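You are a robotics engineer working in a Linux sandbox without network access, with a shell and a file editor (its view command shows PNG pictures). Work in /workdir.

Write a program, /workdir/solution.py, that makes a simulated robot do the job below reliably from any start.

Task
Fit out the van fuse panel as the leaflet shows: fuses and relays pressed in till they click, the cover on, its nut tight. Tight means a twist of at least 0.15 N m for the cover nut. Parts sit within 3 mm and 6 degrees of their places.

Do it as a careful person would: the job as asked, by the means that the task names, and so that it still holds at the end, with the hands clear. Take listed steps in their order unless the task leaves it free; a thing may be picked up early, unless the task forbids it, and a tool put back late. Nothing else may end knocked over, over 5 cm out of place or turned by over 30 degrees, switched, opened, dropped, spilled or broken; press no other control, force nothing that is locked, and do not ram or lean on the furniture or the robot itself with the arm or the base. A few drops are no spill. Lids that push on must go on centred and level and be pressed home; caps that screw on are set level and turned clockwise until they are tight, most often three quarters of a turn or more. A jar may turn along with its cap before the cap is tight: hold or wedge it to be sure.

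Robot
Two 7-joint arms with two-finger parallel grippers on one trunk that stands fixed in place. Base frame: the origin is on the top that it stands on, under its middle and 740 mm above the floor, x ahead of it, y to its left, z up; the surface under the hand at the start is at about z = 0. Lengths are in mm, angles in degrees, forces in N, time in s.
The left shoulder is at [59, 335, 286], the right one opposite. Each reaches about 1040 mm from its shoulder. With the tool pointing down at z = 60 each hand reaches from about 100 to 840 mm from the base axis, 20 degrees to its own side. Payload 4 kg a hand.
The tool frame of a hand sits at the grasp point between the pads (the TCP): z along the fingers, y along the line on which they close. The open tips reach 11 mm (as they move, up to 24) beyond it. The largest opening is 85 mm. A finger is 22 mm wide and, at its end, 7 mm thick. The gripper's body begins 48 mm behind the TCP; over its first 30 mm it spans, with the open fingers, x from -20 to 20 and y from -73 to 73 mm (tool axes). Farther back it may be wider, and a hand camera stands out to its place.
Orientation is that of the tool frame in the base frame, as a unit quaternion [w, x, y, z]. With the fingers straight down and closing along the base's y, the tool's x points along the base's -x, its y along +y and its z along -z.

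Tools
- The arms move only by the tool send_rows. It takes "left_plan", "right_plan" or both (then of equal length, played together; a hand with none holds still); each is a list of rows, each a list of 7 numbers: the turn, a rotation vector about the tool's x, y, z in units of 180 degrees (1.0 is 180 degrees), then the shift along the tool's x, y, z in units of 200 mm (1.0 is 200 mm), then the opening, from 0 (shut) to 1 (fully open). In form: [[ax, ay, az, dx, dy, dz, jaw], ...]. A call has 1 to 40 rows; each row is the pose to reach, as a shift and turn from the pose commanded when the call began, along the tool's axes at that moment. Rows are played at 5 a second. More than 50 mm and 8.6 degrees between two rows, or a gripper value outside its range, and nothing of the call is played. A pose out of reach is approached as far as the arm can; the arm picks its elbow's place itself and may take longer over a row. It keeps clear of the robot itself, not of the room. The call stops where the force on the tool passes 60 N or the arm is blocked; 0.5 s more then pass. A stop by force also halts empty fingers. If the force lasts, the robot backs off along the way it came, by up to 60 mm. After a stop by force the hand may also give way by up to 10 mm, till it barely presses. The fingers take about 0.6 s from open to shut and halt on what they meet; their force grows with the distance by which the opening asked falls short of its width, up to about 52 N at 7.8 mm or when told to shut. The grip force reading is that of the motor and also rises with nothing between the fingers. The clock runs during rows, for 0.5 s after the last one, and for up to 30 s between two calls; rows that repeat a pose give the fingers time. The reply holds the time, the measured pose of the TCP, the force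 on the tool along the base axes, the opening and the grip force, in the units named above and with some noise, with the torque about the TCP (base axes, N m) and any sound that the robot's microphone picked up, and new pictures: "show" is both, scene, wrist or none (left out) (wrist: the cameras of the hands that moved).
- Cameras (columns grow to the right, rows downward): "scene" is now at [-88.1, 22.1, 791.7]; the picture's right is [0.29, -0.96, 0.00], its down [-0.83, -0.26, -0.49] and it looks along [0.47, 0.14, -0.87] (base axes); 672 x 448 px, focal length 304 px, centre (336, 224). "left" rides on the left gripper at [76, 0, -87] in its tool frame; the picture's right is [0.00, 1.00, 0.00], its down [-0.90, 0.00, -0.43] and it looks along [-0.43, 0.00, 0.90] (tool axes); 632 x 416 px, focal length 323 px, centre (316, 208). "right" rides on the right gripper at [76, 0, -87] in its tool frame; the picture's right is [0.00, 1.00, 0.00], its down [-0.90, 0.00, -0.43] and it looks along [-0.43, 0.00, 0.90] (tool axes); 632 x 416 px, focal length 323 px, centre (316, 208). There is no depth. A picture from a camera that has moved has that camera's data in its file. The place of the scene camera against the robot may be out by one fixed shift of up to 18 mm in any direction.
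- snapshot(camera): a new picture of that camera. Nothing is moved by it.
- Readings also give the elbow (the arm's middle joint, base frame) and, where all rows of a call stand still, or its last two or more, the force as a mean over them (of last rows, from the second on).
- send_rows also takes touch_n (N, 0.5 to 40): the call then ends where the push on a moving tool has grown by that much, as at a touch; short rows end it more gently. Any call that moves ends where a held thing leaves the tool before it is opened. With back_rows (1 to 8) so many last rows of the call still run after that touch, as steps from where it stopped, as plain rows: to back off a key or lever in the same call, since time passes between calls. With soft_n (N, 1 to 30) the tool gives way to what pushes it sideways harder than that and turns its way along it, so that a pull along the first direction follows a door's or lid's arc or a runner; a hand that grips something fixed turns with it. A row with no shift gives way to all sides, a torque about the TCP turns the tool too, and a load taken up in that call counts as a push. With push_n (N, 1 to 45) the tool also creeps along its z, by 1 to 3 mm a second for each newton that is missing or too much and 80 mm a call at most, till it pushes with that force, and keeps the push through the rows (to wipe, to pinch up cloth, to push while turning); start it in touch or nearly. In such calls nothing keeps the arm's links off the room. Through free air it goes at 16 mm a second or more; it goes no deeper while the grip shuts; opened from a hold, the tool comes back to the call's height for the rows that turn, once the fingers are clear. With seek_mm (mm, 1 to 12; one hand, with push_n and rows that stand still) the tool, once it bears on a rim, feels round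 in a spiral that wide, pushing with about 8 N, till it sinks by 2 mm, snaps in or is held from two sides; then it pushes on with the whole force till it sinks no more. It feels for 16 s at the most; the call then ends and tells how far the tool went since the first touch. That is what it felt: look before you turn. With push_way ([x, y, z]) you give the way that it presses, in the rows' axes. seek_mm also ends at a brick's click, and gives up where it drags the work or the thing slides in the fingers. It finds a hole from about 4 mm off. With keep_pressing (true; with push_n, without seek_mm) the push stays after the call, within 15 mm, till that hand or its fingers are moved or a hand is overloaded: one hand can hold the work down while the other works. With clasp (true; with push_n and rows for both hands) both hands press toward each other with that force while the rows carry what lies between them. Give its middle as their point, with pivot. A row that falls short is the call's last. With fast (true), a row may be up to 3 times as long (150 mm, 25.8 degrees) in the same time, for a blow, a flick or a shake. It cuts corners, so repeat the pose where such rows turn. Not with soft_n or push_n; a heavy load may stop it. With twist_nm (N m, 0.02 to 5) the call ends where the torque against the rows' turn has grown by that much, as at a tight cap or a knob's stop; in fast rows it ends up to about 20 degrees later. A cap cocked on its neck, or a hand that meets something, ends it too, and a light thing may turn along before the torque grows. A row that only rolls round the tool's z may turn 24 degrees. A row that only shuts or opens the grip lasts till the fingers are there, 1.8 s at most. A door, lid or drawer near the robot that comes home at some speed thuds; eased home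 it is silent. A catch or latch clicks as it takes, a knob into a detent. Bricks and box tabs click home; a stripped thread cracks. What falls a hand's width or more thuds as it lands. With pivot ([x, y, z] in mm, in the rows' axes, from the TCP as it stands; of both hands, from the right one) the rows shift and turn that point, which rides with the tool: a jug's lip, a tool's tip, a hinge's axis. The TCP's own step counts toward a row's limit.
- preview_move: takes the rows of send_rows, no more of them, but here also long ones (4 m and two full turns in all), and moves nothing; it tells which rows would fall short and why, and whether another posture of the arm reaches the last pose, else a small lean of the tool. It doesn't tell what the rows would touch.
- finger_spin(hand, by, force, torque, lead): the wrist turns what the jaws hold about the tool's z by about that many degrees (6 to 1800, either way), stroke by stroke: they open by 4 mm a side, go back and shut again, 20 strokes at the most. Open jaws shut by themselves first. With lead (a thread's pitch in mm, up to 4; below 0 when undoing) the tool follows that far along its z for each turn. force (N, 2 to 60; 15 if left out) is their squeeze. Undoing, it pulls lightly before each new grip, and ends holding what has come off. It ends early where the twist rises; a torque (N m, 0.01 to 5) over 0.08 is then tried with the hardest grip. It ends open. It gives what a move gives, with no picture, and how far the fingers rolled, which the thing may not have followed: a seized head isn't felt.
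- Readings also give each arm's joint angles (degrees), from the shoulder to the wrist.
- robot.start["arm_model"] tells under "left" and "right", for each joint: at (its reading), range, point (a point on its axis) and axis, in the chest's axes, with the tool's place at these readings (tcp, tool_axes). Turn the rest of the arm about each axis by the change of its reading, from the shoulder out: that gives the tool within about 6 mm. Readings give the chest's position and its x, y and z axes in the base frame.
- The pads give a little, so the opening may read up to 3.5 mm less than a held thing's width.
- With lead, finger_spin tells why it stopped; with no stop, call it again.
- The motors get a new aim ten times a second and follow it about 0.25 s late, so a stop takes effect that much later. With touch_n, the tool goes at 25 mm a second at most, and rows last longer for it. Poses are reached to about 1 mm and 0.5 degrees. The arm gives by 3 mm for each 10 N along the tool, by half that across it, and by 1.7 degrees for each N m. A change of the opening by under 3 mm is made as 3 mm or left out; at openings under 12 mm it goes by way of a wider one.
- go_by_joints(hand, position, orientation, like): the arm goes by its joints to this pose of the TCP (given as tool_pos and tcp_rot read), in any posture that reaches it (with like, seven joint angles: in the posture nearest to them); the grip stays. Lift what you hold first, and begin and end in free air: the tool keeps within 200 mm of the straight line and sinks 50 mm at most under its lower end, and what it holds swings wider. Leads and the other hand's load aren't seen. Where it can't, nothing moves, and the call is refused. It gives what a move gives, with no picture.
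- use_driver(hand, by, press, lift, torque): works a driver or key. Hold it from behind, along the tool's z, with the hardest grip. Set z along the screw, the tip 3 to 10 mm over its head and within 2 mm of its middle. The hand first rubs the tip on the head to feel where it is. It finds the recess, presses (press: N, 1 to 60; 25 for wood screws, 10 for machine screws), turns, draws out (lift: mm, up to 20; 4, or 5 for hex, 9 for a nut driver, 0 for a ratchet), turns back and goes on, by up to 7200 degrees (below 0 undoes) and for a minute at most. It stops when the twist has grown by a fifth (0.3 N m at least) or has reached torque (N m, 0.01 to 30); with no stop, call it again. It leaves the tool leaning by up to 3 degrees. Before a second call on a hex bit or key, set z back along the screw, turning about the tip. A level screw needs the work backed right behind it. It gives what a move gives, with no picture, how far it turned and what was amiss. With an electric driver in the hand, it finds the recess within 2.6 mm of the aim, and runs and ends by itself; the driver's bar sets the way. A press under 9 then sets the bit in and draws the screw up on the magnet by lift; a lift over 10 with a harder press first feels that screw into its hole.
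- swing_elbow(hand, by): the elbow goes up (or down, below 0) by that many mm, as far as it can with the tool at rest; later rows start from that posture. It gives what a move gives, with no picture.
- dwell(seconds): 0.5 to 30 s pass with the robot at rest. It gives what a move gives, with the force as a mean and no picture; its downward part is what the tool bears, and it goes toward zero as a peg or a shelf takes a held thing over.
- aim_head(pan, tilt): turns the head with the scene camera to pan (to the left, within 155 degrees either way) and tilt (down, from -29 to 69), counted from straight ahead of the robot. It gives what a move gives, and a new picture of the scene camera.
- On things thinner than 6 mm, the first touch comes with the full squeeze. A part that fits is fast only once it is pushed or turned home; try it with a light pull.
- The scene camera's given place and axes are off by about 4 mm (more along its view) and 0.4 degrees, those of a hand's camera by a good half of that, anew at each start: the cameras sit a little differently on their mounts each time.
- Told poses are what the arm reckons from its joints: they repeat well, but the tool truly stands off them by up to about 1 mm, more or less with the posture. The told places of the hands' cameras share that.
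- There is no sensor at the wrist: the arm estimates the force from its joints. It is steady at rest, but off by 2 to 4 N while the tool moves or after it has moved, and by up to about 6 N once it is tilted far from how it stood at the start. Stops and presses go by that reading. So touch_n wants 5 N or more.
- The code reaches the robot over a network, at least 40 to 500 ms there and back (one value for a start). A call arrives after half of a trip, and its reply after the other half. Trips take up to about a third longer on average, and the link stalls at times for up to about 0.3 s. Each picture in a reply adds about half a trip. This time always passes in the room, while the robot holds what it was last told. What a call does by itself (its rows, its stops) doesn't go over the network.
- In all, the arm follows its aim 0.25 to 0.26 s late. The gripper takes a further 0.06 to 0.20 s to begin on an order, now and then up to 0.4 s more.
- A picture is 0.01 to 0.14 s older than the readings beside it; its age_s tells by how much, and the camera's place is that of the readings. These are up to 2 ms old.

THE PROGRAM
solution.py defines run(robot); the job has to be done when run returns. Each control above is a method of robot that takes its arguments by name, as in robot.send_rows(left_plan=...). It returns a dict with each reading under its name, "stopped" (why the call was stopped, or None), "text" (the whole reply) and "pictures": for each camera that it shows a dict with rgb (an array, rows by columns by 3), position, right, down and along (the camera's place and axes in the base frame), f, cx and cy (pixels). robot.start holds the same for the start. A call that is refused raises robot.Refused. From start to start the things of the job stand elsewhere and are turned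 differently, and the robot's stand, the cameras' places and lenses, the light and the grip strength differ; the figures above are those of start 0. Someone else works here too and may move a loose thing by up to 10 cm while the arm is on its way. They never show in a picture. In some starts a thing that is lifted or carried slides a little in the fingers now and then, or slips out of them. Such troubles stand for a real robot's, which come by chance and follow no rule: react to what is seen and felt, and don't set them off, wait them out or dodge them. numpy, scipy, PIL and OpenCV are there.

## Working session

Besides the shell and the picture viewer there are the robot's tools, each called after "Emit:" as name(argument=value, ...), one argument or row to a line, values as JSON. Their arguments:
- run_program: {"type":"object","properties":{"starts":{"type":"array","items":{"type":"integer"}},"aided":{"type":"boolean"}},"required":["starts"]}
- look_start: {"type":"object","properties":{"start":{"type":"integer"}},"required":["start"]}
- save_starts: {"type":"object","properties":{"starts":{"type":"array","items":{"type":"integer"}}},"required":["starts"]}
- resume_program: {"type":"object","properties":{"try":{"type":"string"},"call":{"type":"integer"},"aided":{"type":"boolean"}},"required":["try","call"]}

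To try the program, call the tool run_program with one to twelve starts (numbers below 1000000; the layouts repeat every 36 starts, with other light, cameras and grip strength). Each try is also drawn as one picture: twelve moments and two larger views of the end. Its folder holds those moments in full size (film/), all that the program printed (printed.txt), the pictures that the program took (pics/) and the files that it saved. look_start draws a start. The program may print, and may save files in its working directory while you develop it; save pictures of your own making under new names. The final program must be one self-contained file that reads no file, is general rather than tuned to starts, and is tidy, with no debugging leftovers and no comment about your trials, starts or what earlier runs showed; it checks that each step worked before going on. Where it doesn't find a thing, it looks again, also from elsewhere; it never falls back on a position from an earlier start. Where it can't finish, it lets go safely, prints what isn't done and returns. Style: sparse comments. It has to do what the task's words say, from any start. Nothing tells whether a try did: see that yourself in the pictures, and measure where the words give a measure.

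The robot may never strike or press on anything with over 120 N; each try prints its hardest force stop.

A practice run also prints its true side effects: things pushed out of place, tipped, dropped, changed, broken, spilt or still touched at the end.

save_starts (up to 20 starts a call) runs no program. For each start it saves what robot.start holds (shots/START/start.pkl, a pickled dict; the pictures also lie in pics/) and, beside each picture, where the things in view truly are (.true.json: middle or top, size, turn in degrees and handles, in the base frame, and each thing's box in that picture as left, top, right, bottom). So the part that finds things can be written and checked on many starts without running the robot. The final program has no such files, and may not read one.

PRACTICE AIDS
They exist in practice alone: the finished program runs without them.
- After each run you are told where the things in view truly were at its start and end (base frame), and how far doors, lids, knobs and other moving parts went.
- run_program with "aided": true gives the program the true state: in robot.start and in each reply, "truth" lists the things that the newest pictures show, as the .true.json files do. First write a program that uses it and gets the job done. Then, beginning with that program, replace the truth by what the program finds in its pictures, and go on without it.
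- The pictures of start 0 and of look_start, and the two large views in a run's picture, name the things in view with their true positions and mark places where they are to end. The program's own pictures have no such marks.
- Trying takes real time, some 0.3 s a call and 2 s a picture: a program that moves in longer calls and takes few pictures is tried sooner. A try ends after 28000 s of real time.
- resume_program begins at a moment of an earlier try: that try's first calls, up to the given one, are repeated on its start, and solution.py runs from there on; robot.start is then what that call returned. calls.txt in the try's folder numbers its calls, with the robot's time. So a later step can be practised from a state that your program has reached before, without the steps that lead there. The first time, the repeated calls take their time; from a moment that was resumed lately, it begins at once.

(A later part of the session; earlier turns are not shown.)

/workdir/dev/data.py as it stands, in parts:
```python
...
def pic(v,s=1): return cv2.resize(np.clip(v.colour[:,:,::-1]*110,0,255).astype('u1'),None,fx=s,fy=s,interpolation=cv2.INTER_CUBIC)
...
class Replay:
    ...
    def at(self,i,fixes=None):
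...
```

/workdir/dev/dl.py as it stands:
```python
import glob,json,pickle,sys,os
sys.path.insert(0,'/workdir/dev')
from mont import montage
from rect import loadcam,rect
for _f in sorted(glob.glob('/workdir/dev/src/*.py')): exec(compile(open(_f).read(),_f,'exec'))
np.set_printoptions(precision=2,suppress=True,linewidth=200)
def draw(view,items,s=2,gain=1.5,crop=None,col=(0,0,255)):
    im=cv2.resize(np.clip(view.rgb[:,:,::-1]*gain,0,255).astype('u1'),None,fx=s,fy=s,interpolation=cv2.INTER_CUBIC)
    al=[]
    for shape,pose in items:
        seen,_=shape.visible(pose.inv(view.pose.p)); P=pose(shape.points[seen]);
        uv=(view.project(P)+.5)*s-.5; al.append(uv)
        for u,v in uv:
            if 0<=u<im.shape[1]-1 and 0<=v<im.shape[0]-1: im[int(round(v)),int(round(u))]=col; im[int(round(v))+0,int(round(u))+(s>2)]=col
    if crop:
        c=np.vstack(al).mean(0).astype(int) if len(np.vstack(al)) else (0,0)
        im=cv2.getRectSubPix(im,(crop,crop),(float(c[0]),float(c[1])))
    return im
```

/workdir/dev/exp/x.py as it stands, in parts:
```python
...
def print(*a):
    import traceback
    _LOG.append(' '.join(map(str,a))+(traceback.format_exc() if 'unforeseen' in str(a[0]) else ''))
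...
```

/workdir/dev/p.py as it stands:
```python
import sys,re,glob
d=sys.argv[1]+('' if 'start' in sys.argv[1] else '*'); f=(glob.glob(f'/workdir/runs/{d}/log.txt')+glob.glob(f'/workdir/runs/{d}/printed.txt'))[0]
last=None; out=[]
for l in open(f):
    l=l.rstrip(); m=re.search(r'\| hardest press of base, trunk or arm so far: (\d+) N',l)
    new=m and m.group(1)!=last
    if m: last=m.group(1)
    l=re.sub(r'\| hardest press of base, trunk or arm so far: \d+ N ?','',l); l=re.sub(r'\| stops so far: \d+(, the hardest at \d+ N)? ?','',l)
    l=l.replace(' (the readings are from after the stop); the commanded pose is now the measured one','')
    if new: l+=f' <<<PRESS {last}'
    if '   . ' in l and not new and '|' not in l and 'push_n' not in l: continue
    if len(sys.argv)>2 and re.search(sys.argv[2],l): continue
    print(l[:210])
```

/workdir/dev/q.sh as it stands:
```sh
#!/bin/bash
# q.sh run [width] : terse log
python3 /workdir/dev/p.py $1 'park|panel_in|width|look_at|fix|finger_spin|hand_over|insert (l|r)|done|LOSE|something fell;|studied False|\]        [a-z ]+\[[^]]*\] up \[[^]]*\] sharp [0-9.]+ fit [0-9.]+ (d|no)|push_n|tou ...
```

```bash
cd /workdir/dev; for s in 24 30; do echo == $s; ./q.sh 040_start$s 170 | cut -c1-170 | head -150; done
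```

```text
== 24
[19 62s] === FIT yellow fuse -72
[25 78s] STUDY yellow fuse [363.06 321.57 4.45]
[31 93s] yellow fuse [363.33 322.16 4.45] up [-1. -0. 0.] fit 0.89 studied True d [0.55 0.86 0. ] yaw -0.5
[33 97s] grasp yellow fuse left cost 61 tilt 30 open 48 fit 0.89 up [-1. -0. 0.] [363.33 322.16 4.45] d [0.55 0.86 0. ] yaw -0.5
[60 176s] === FIT green fuse -48
[62 180s] grasp green fuse left cost 28 tilt 0 open 48 fit 0.84 up [1. 0. 0.] [586.2 438.27 4.45] d [-0.05 0.17 0. ] yaw 0.4
[93 270s] PRESS
[104 298s] . send_rows right {} p [282. 360.7 79.4] F [ 0.5 -1.2 1.2] w 0.0 | stopped in row 6 (right hand): the arm was blocked; the commanded pose is now the measured o
the green fuse doesn't click
[110 308s] STUDY green fuse [277.54 355.77 40.62]
[122 342s] green fuse [277.56 356.1 42.15] up [-0.08 -0. 1. ] fit 0.59 studied True d [-0.44 0.1 -1.2 ] yaw 0.7
[124 349s] grasp green fuse left cost 23 tilt 30 open 43 fit 0.59 up [-0.1 -0. 1. ] [277.56 356.1 42.15] d [-0.44 0.1 -1.2 ] yaw 0.7
[130 360s] gauge left SLID [-0.33 -0. -0.22] [-0. 6. 0.] w 29.2 | true shift [ 0.59 -0.4 -0.81] down [0.43 0. 0.9 ]
[138 377s] === FIT yellow fuse -24
[140 380s] grasp yellow fuse left cost 33 tilt 0 open 48 fit 0.75 up [1. 0. 0.] [329.79 622.8 4.45] d [-0.21 -0.11 0. ] yaw -0.9
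[170 446s] === FIT orange fuse 24
[172 453s] grasp orange fuse left cost 23 tilt 0 open 48 fit 0.76 up [1. 0. 0.] [596.34 618.44 4.45] d [0.51 0.47 0. ] yaw -0.2
[203 530s] === FIT red fuse 48
[211 552s] grasp red fuse left cost 30 tilt 0 open 48 fit 0.74 up [1. 0. 0.] [408.08 205.42 4.45] d [0.42 0.06 0. ] yaw 1.0
[228 588s] gauge right SLID [1.96 0. 1.38] [0. 0. 0.] w 28.9 | true shift [2.35 0.81 0.22] down [ 0. -0. 1.]
[237 609s] === FIT blue fuse 72
[239 614s] grasp blue fuse left cost 32 tilt 15 open 48 fit 0.81 up [1. 0. 0.] [231.32 584.98 4.45] d [-0.67 0.04 0. ] yaw -0.2
[271 690s] === FIT relay -112
[275 700s] grasp relay right cost 46 tilt 15 open 50 fit 0.91 up [1. 0. 0.] [60.34 86.36 14. ] d [0. 1.03 0. ] yaw -0.6
[297 748s] === FIT relay 112
[300 756s] grasp relay right cost 67 tilt 15 open 42 fit 0.95 up [1. 0. 0.] [-40.55 269.42 14. ] d [-0.57 -0.81 0. ] yaw -0.7
[326 815s] === FIT cover 0
[328 819s] grasp cover left cost 27 tilt 15 open 70 fit 0.83 up [0. 0. 1.] [242.58 124.5 0. ] d [-0.42 -0.5 0. ] yaw -0.0
[335 835s] DROP insert_swing cover [307.12 326.4 143.3 ] panel frame [-47.81 41.31 143.37]
[343 846s] grasp cover left cost 14 tilt 15 open 70 fit 0.77 up [0. 0. 1.] [364.95 206.01 0. ] d [19.95 9.01 0. ] yaw -0.2
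the cover didn't go home
[352 865s] PUT_DOWN left
[360 879s] grasp cover left cost 20 tilt 15 open 70 fit 0.74 up [0. 0. 1.] [361.82 143.62 0. ] d [12.82 21.62 0. ] yaw -0.2
the cover didn't go home
[371 902s] PUT_DOWN left
[380 918s] grasp cover left cost 23 tilt 15 open 70 fit 0.72 up [0. 0. 1.] [320.42 101.26 0. ] d [13.42 23.26 0. ] yaw 0.3
[386 935s] REFUSED go_by_joints was refused: it found no way there; nothing moved {'position': array([284.2, 319.8, 160. ]), 'like': array([ -69.1, 50.8, -100.5, 131.3, -
[386 935s] REFUSED go_by_joints was refused: it found no way there; nothing moved {'position': array([488.6, 331.9, 178.7]), 'like': array([-60.7, 35.1, -79.1, 130.8, -95
the cover didn't go home
[394 949s] PUT_DOWN left
[402 962s] grasp cover left cost 18 tilt 15 open 70 fit 0.69 up [0. 0. 1.] [359.7 160.61 0. ] d [12.7 23.61 0. ] yaw 0.1
the cover didn't go home
[412 984s] PUT_DOWN left
[420 1000s] grasp cover left cost 17 tilt 15 open 70 fit 0.84 up [0. 0. 1.] [310.16 83.88 0. ] d [4.16 6.88 0. ] yaw -0.3
the cover didn't go home
[430 1024s] PUT_DOWN left
[438 1037s] STUDY cover [348.71 139.45 0. ]
[440 1040s] cover [362.47 163.76 0. ] up [-0. -0. 1.] fit 0.91 studied True d [-1.53 -2.24 0. ] yaw 0.1
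[442 1051s] grasp cover left cost 18 tilt 15 open 70 fit 0.80 up [0. 0. 1.] [365.27 168.36 0. ] d [1.27 2.36 0. ] yaw 0.0
the cover didn't go home
[454 1075s] PUT_DOWN left
[462 1088s] grasp cover left cost 27 tilt 15 open 70 fit 0.83 up [0. 0. 1.] [319.59 99.74 0. ] d [-2.41 -2.26 0. ] yaw 0.3
[468 1110s] REFUSED go_by_joints was refused: it found no way there; nothing moved {'position': array([407. , 429.8, 160.6]), 'like': array([-78.6, 20.4, -55.6, 132.5, -6
[468 1110s] REFUSED go_by_joints was refused: it found no way there; nothing moved {'position': array([532.6, 370.6, 222.6]), 'like': array([-66.3, 23.3, -60.1, 128.8, -3
the cover didn't go home
[476 1125s] PUT_DOWN left
[484 1139s] STUDY cover [347.87 138.73 0. ]
[486 1142s] cover [360.62 161.9 0. ] up [0. 0. 1.] fit 0.83 studied True d [-0.38 -1.1 0. ] yaw 0.1
[488 1145s] grasp cover left cost 13 tilt 15 open 70 fit 0.83 up [0. 0. 1.] [359.57 159.6 0. ] d [-1.43 -3.4 0. ] yaw 0.2
the cover didn't go home
[497 1163s] PUT_DOWN left
[505 1177s] STUDY cover [307.98 79.28 0. ]
[507 1180s] cover [320.83 101.35 0. ] up [ 0. -0. 1.] fit 0.90 studied True no truth
[513 1199s] grasp cover right cost 1 tilt 0 open 70 fit 0.80 up [0. 0. 1.] [328.19 113.78 0. ] no truth
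the cover didn't go home
[523 1219s] PUT_DOWN right
[534 1238s] grasp cover right cost 2 tilt 0 open 70 fit 0.73 up [0. 0. 1.] [382.23 162.94 0. ] no truth
the cover didn't go home
[543 1256s] PUT_DOWN right
[552 1271s] grasp cover right cost 3 tilt 0 open 70 fit 0.76 up [0. 0. 1.] [340.7 120.2 0. ] d [ 7.7 13.2 0. ] yaw -0.1
the cover didn't go home
[565 1297s] PUT_DOWN right
[574 1316s] grasp cover right cost 7 tilt 0 open 70 fit 0.75 up [0. 0. 1.] [379.96 180.51 0. ] no truth
the cover didn't go home
[585 1339s] PUT_DOWN right
[594 1353s] grasp cover right cost 3 tilt 0 open 70 fit 0.77 up [0. 0. 1.] [339.66 119.72 0. ] no truth
the cover couldn't be fitted
[599 1363s] PUT_DOWN right
== 30
[27 64s] === FIT yellow fuse -72
[29 70s] grasp yellow fuse right cost 33 tilt 0 open 48 fit 0.80 up [1. 0. 0.] [ 93.54 193.16 4.45] d [0.54 0.09 0. ] yaw 0.3
[48 113s] gauge left SLID [ 3.95 -0. 2.72] [0. 4. 0.] w 28.8 | true shift [2.1 0.19 2.72] down [ 0. -0. 1.]
[56 130s] === FIT green fuse -48
[62 143s] STUDY green fuse [ 323.07 -102.18 4.45]
[70 161s] green fuse [ 322.1 -101.47 4.45] up [ 1. -0. -0.] fit 0.90 studied True d [-0.23 -0.12 0. ] yaw 0.0
[72 166s] grasp green fuse right cost 27 tilt 0 open 48 fit 0.90 up [ 1. -0. -0.] [ 322.1 -101.47 4.45] d [-0.23 -0.12 0. ] yaw 0.0
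[96 214s] === FIT yellow fuse -24
[97 219s] POSTURE from [ 51. 24.5 -55.1 119.8 69.1 58.4 -28. ] to [ 71.53 -42.86 -37.88 137.53 87.97 46.64 9.14] at [ 94.8 -32. -35.8 137.4 88.2 70.7 8.3]
the right arm took another posture
[105 242s] grasp yellow fuse left cost 59 tilt 30 open 48 fit 0.72 up [1. 0. 0.] [ 84.61 -87.34 4.45] d [ 0.19 -1.14 0. ] yaw 0.2
[109 252s] REFUSED go_by_joints was refused: it found no way there; nothing moved {'position': array([ 288.9, -136.2, 166.8]), 'like': array([ 14.3, 64.2, -70.8, 77.6, -1
[134 301s] === FIT orange fuse 24
[138 312s] grasp orange fuse right cost 35 tilt 0 open 43 fit 0.74 up [1. 0. 0.] [276.77 160.76 4.45] d [-0.23 -1.17 0. ] yaw -0.4
[168 375s] === FIT red fuse 48
[173 388s] grasp red fuse right cost 32 tilt 0 open 48 fit 0.94 up [1. 0. 0.] [353.21 144.05 4.45] d [ 0.38 -0.75 0. ] yaw -0.0
[202 456s] === FIT blue fuse 72
[207 469s] grasp blue fuse right cost 31 tilt 0 open 48 fit 0.84 up [1. 0. 0.] [311.46 68.62 4.45] d [ 0.49 -0.34 0. ] yaw -0.6
[224 509s] gauge left SLID [2.64 0. 1.81] [0. 0. 0.] w 28.8 | true shift [1.55 0.55 2.32] down [-0. 0. 1.]
[232 526s] === FIT relay -112
[236 534s] grasp relay left cost 39 tilt 15 open 42 fit 0.79 up [1. 0. 0.] [ 347.56 -382.91 14. ] d [ 0.17 -0.4 0. ] yaw 0.6
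[265 603s] === FIT relay 112
[265 603s] STUDY relay [ 290.7 -132.24 20. ]
[275 623s] STUDY relay [ 289.29 -193. 20. ]
[281 644s] STUDY relay [290.77 -78.97 20. ]
[289 666s] SCAN
[298 693s] grasp relay right cost 40 tilt 15 open 42 fit 0.88 up [1. 0. 0.] [ 253.8 -528.21 14. ] d [ 0.12 -1.12 0. ] yaw 0.5
[326 757s] === FIT cover 0
[328 761s] grasp cover left cost 11 tilt 15 open 70 fit 0.86 up [0. 0. 1.] [ 436.41 -283.99 0. ] d [ 0.41 -0.99 0. ] yaw 0.5
[333 773s] DROP insert_swing cover [ 316.65 -206.65 116.81] panel frame [ 56.2 71.31 116.88]
[339 780s] STUDY cover [ 316.85 -207.1 0. ]
[346 796s] cover [ 421.5 -199.65 0. ] up [-0. 0. 1.] fit 0.66 studied True d [ 0.5 -0.65 0. ] yaw 0.1
[348 806s] STUDY cover [ 421.48 -199.92 0. ]
[350 808s] cover [ 423.2 -202.22 0. ] up [0. 0. 1.] fit 0.82 studied True d [ 2.2 -3.22 0. ] yaw 0.2
[352 811s] STUDY cover [ 426.43 -219.96 0. ]
[354 814s] cover [ 423.05 -202.74 0. ] up [0. 0. 1.] fit 0.83 studied True d [ 2.05 -3.74 0. ] yaw 0.2
[356 816s] STUDY cover [ 426.92 -220.32 0. ]
[358 819s] cover [ 422.99 -202.38 0. ] up [0. 0. 1.] fit 0.83 studied True d [ 1.99 -3.38 0. ] yaw 0.2
[360 822s] STUDY cover [ 422.21 -202.83 0. ]
[362 824s] cover [ 421.85 -198.76 0. ] up [0. 0. 1.] fit 0.83 studied True d [0.85 0.24 0. ] yaw 0.2
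[364 827s] STUDY cover [ 422.11 -199.76 0. ]
[366 830s] cover [ 422.86 -201.81 0. ] up [0. 0. 1.] fit 0.82 studied True d [ 1.86 -2.81 0. ] yaw 0.2
there is no way to take the cover
[368 833s] STUDY cover [ 421.6 -201.99 0. ]
[370 836s] cover [ 423.09 -202.15 0. ] up [0. 0. 1.] fit 0.83 studied True d [ 2.09 -3.15 0. ] yaw 0.2
[372 838s] STUDY cover [ 426.74 -219.84 0. ]
[374 842s] cover [ 422.19 -199.78 0. ] up [0. 0. 1.] fit 0.85 studied True d [ 1.19 -0.78 0. ] yaw 0.1
[376 845s] STUDY cover [ 421.56 -200.7 0. ]
[378 848s] cover [ 422.61 -201.99 0. ] up [0. 0. 1.] fit 0.83 studied True d [ 1.61 -2.99 0. ] yaw 0.2
[380 850s] STUDY cover [ 421.99 -202.97 0. ]
[382 853s] cover [ 423.34 -202.57 0. ] up [0. 0. 1.] fit 0.83 studied True d [ 2.34 -3.57 0. ] yaw 0.1
[384 855s] STUDY cover [ 422.29 -203.53 0. ]
[386 857s] cover [ 422.83 -202.12 0. ] up [0. 0. 1.] fit 0.83 studied True d [ 1.83 -3.12 0. ] yaw 0.1
there is no way to take the cover
[388 869s] grasp cover left cost 1 tilt 0 open 70 fit 0.83 up [0. 0. 1.] [ 418.34 -187.36 0. ] d [-2.66 11.64 0. ] yaw 0.2
the cover didn't go home
[399 889s] PUT_DOWN left
[409 905s] grasp cover left cost 2 tilt 0 open 70 fit 0.81 up [0. 0. 1.] [ 400.65 -118.58 0. ] no truth
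the cover didn't go home
[420 930s] PUT_DOWN left
[430 946s] grasp cover left cost 6 tilt 0 open 70 fit 0.70 up [0. 0. 1.] [399.88 -41.39 0. ] no truth
[435 960s] REFUSED go_by_joints was refused: it found no way there; nothing moved {'position': array([ 371.9, -234.7, 169.1]), 'like': array([ 55.5, 39.9, -20.6, 85. , -1
[435 960s] REFUSED go_by_joints was refused: it found no way there; nothing moved {'position': array([ 431.4, -357.1, 274.9]), 'like': array([ 66.8, 38.4, 3.1, 84.1, -105
the cover didn't go home
[443 976s] PUT_DOWN left
[452 990s] grasp cover left cost 2 tilt 0 open 70 fit 0.74 up [0. 0. 1.] [ 400.25 -160.52 0. ] d [ 0.25 14.48 0. ] yaw -0.2
the cover didn't go home
[462 1009s] PUT_DOWN left
[472 1028s] STUDY cover [ 399.39 -101.25 0. ]
[474 1032s] cover [404.2 -85.74 0. ] up [0. 0. 1.] fit 0.88 studied True d [1.2 0.26 0. ] yaw -0.3
[476 1035s] STUDY cover [403.3 -86.28 0. ]
[478 1039s] cover [404.18 -85.45 0. ] up [0. 0. 1.] fit 0.90 studied True d [1.18 0.55 0. ] yaw -0.3
[480 1042s] STUDY cover [403.25 -85.93 0. ]
[482 1046s] cover [404.36 -84.88 0. ] up [0. 0. 1.] fit 0.90 studied True d [1.36 1.12 0. ] yaw -0.3
[486 1052s] STUDY cover [ 394.27 -119.28 0. ]
[488 1055s] cover [403.55 -88.89 0. ] up [0. 0. 1.] fit 0.80 studied True d [ 0.55 -2.89 0. ] yaw -0.3
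there is no way to take the cover
[494 1071s] grasp cover left cost 1 tilt 0 open 70 fit 0.83 up [0. 0. 1.] [407.21 -73.72 0. ] d [ 4.21 12.28 0. ] yaw -0.3
the cover didn't go home
[505 1096s] PUT_DOWN left
[515 1111s] grasp cover left cost 11 tilt 0 open 70 fit 0.81 up [0. 0. 1.] [ 399.82 -162.33 0. ] d [ -3.18 -15.33 0. ] yaw 0.5
the cover didn't go home
[526 1137s] PUT_DOWN left
[535 1150s] grasp cover left cost 25 tilt 0 open 70 fit 0.82 up [0. 0. 1.] [399.8 -99.9 0. ] d [-3.2 14.1 0. ] yaw -0.1
the cover didn't go home
[546 1181s] PUT_DOWN left
[556 1201s] grasp cover left cost 12 tilt 0 open 70 fit 0.82 up [0. 0. 1.] [ 400.15 -159.97 0. ] no truth
the cover didn't go home
[566 1221s] PUT_DOWN left
[575 1236s] grasp cover left cost 19 tilt 0 open 70 fit 0.83 up [0. 0. 1.] [400.7 -79.92 0. ] d [ 4.7 15.08 0. ] yaw 0.3
[579 1245s] REFUSED go_by_joints was refused: it found no way there; nothing moved {'position': array([ 325.7, -388.4, 260.5]), 'like': array([ 47. , 42.5, -32.9, 88.3, -
[580 1248s] REFUSED go_by_joints was refused: it found no way there; nothing moved {'position': array([ 325.7, -388.4, 260.5]), 'like': array([ 47. , 42.5, -32.9, 88.3, -
[582 1252s] REFUSED go_by_joints was refused: it found no way there; nothing moved {'position': array([ 213. , -244.1, 198.1]), 'like': array([ 66.1, 33.9, -4.2, 83.6, -1
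the cover didn't go home
[589 1267s] PUT_DOWN left
[598 1280s] grasp cover left cost 9 tilt 0 open 70 fit 0.85 up [0. 0. 1.] [ 399.9 -160.31 0. ] d [ 3.9 13.69 0. ] yaw -0.2
[604 1294s] REFUSED go_by_joints was refused: it found no way there; nothing moved {'position': array([ 272.5, -399.6, 205.1]), 'like': array([ 75.9, 43.6, 15.8, 79.6, 11
[604 1294s] REFUSED go_by_joints was refused: it found no way there; nothing moved {'position': array([ 319.8, -480.6, 223.2]), 'like': array([ 72.4, 50.2, 2.7, 72. , 86.
[606 1298s] REFUSED go_by_joints was refused: it found no way there; nothing moved {'position': array([ 272.5, -399.6, 205.1]), 'like': array([ 75.9, 43.6, 15.8, 79.6, 11
the cover didn't go home
[614 1312s] PUT_DOWN left
[623 1326s] grasp cover left cost 6 tilt 0 open 70 fit 0.71 up [0. 0. 1.] [ 399.27 -100.72 0. ] d [ -3.73 -15.72 0. ] yaw 0.2
the cover didn't go home
[633 1351s] PUT_DOWN left
[642 1366s] grasp cover left cost 4 tilt 0 open 70 fit 0.82 up [0. 0. 1.] [399.79 -40.04 0. ] d [ 4.79 14.96 0. ] yaw 0.1
[646 1374s] . send_rows left {} p [399.5 -39.6 80.5] F [-0.7 -0.2 -0.3] w 53.2 | stopped in row 5 (left hand): the held thing left the tool; the commanded pose is now the
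the cover couldn't be fitted
[646 1374s] PUT_DOWN left
```

```bash
cd /workdir/dev; export OMP_NUM_THREADS=1 OPENBLAS_NUM_THREADS=1; for s in 27 10; do echo == $s; ./q.sh 040_start$s 170 | grep -v REFUSED | awk '/FIT cover/{f=1} f || /again|didn|no way|doesn|STUDY|SCAN|PRESS|stopped/' | head -70; done; cat > t12.py <<'E'
from data import *
ims=[]
for run,n0 in (('040_start24',335),('040_start30',333)):
    R=Replay(run); idx=[i for i,r in enumerate(R.rec) if r['n']>n0 and r['arm']]
    for i in idx[:6]: print(run,i,R.rec[i]['n'],R.rec[i]['stack'][:4],[t for t in R.rec[i]['truth'] if t['name']=='fuse cover'])
    row=[pic(R.at(i)) for i in idx[:6]]; ims+=[np.hstack(row[:3]),np.hstack(row[3:])]
    del R
cv2.imwrite('/workdir/view/a.png',np.vstack(ims))
E
python3 t12.py
```

```text
== 27
[46 138s] . go_by_joints right {} p [274.8 230.1 198.7] F [ 0.1 0.8 -1. ] w 0.0 | heard: thud | stopped (right hand): the held thing left the tool; the commanded pose is 
[85 224s] SCAN
[101 270s] . go_by_joints left {} p [257.5 120.8 154.7] F [-0.3 1.7 -2.5] w 0.0 | stopped (left hand): the held thing left the tool; the commanded pose is now the measure
[250 578s] . go_by_joints left {} p [393. 611.4 104.2] F [ 0.2 1.4 -0.1] w 0.0 | stopped (left hand): the held thing left the tool; the commanded pose is now the measured
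[285 652s] STUDY relay [303.9 368.6 14. ]
[335 781s] . go_by_joints right {} p [ 51.7 184.7 107.5] F [-0.4 0.9 0.8] w 0.0 | stopped (right hand): the held thing left the tool; the commanded pose is now the measur
[344 792s] STUDY relay [139.82 229.29 14. ]
[377 862s] === FIT cover 0
[379 864s] grasp cover left cost 0 tilt 0 open 70 fit 0.84 up [0. 0. 1.] [393.21 75.56 0. ] d [ 0.21 -0.44 0. ] yaw 0.5
[385 877s] DROP hover cover [314.71 251.09 126.3 ] panel frame [ -0.05 -0.31 126.31]
[386 879s] . send_rows left {} p [314.9 250.8 163.9] F [ 1.2 1.3 -0.2] w 64.8 | heard: thud
[391 884s] STUDY cover [314.71 250.99 0. ]
[397 902s] cover [315.08 251.32 25.37] up [-0.01 0.02 1. ] fit 0.97 studied True d [ 0.08 0.32 -0.63] yaw -0.1
[403 922s] grasp cover right cost 2 tilt 1 open 70 fit 0.97 up [-0. 0. 1.] [315.08 251.32 25.37] d [ 0.08 0.32 -0.63] yaw -0.1
[415 946s] === FIT nut 0
[417 951s] grasp nut right cost 2 tilt 0 open 38 fit 0.71 up [0. 0. 1.] [435.96 237.14 7. ] d [-0.04 -0.86 0. ] yaw -21.1
[430 979s] tighten
The panel is fitted out.
== 10
[122 312s] . go_by_joints left {} p [387.1 90.8 153.6] F [-0.3 -1.9 -3.1] w 0.0 | heard: thud | stopped (left hand): the held thing left the tool; the commanded pose is n
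[135 344s] . go_by_joints right {} p [298.7 100.3 154.3] F [1. 0.6 0.5] w 0.0 | heard: thud | stopped (right hand): the held thing left the tool; the commanded pose is no
[141 355s] STUDY orange fuse [304.18 62.79 4.45]
[251 617s] STUDY relay [ 153.07 -133.21 14. ]
[277 681s] . go_by_joints right {} p [ 308.4 -103.6 133.3] F [1.5 1.8 0. ] w 0.0 | stopped (right hand): the held thing left the tool; the commanded pose is now the measu
      3 the relay didn't go home
[324 835s] SCAN
[338 879s] STUDY relay [244.74 -38.08 34.06]
[374 962s] STUDY relay [ 257.37 -365.5 14. ]
[411 1051s] === FIT cover 0
[413 1056s] grasp cover left cost 11 tilt 15 open 70 fit 0.84 up [0. 0. 1.] [ 397.1 -329.98 0. ] d [-1.9 -1.98 0. ] yaw -0.1
[418 1068s] DROP insert_swing cover [ 347.06 -273.15 102.06] panel frame [122.89 102.57 102.23]
[426 1079s] grasp cover left cost 2 tilt 0 open 70 fit 0.80 up [0. 0. 1.] [ 341.47 -270. 0. ] d [-1.53 -1. 0. ] yaw -0.2
[441 1109s] === FIT nut 0
[443 1113s] grasp nut left cost 1 tilt 0 open 39 fit 0.68 up [0. 0. 1.] [363.62 71.25 7. ] d [-1.38 -0.75 0. ] yaw 57.7
[456 1141s] tighten
The panel is fitted out.
040_start24 45 340 ['look', 'lose', 'lose', 'fit'] [{'name': 'fuse cover', 'centre': [345.0, 197.0, 18.0], 'size': [280.0, 56.0, 36.0], 'yaw': -155.0, 'tilt': 180, 'foot_top_z': [0.0, 36.0]}]
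040_start24 47 343 ['look', 'pick', 'fit', 'fit'] [{'name': 'fuse cover', 'centre': [345.0, 197.0, 18.0], 'size': [280.0, 56.0, 36.0], 'yaw': -155.0, 'tilt': 180, 'foot_top_z': [0.0, 36.0]}]
040_start24 48 349 ['look', 'gauge', 'gauge', 'gauge'] [{'name': 'fuse cover', 'centre': [229.0, 307.0, 144.0], 'size': [280.0, 56.0, 36.0], 'yaw': -135.0, 'tilt': 180, 'foot_top_z': [125.0, 162.0]}]
040_start24 49 354 ['look', 'put_down', 'put_down', 'fit'] [{'name': 'fuse cover', 'centre': [359.0, 139.0, 97.0], 'size': [280.0, 56.0, 36.0], 'yaw': -120.0, 'tilt': 180, 'foot_top_z': [79.0, 115.0]}]
040_start24 50 360 ['look', 'pick', 'fit', 'fit'] [{'name': 'fuse cover', 'centre': [349.0, 122.0, 18.0], 'size': [280.0, 56.0, 36.0], 'yaw': -120.0, 'tilt': 180, 'foot_top_z': [0.0, 36.0]}]
040_start24 51 368 ['look', 'gauge', 'gauge', 'gauge'] [{'name': 'fuse cover', 'centre': [226.0, 304.0, 144.0], 'size': [280.0, 56.0, 36.0], 'yaw': -135.0, 'tilt': 180, 'foot_top_z': [126.0, 162.0]}]
040_start30 53 338 ['look', 'lose', 'lose', 'fit'] [{'name': 'fuse cover', 'centre': [421.0, -199.0, 18.0], 'size': [280.0, 56.0, 36.0], 'yaw': 104.0, 'tilt': 180, 'foot_top_z': [0.0, 36.0]}]
040_start30 55 341 ['look', 'look_at', 'look_at', 'look_over'] [{'name': 'fuse cover', 'centre': [421.0, -199.0, 18.0], 'size': [280.0, 56.0, 36.0], 'yaw': 104.0, 'tilt': 180, 'foot_top_z': [0.0, 36.0]}]
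040_start30 56 343 ['look', 'look_at', 'look_at', 'look_over'] [{'name': 'fuse cover', 'centre': [421.0, -199.0, 18.0], 'size': [280.0, 56.0, 36.0], 'yaw': 104.0, 'tilt': 180, 'foot_top_z': [0.0, 36.0]}]
040_start30 57 346 ['look', 'look_at', 'look_at', 'look_over'] [{'name': 'fuse cover', 'centre': [421.0, -199.0, 18.0], 'size': [280.0, 56.0, 36.0], 'yaw': 104.0, 'tilt': 180, 'foot_top_z': [0.0, 36.0]}]
040_start30 58 348 ['look', 'pick', 'fit', 'fit'] [{'name': 'fuse cover', 'centre': [421.0, -199.0, 18.0], 'size': [280.0, 56.0, 36.0], 'yaw': 104.0, 'tilt': 180, 'foot_top_z': [0.0, 36.0]}]
040_start30 59 350 ['look', 'look_at', 'look_at', 'look_over'] [{'name': 'fuse cover', 'centre': [421.0, -199.0, 18.0], 'size': [280.0, 56.0, 36.0], 'yaw': 104.0, 'tilt': 180, 'foot_top_z': [0.0, 36.0]}]
```

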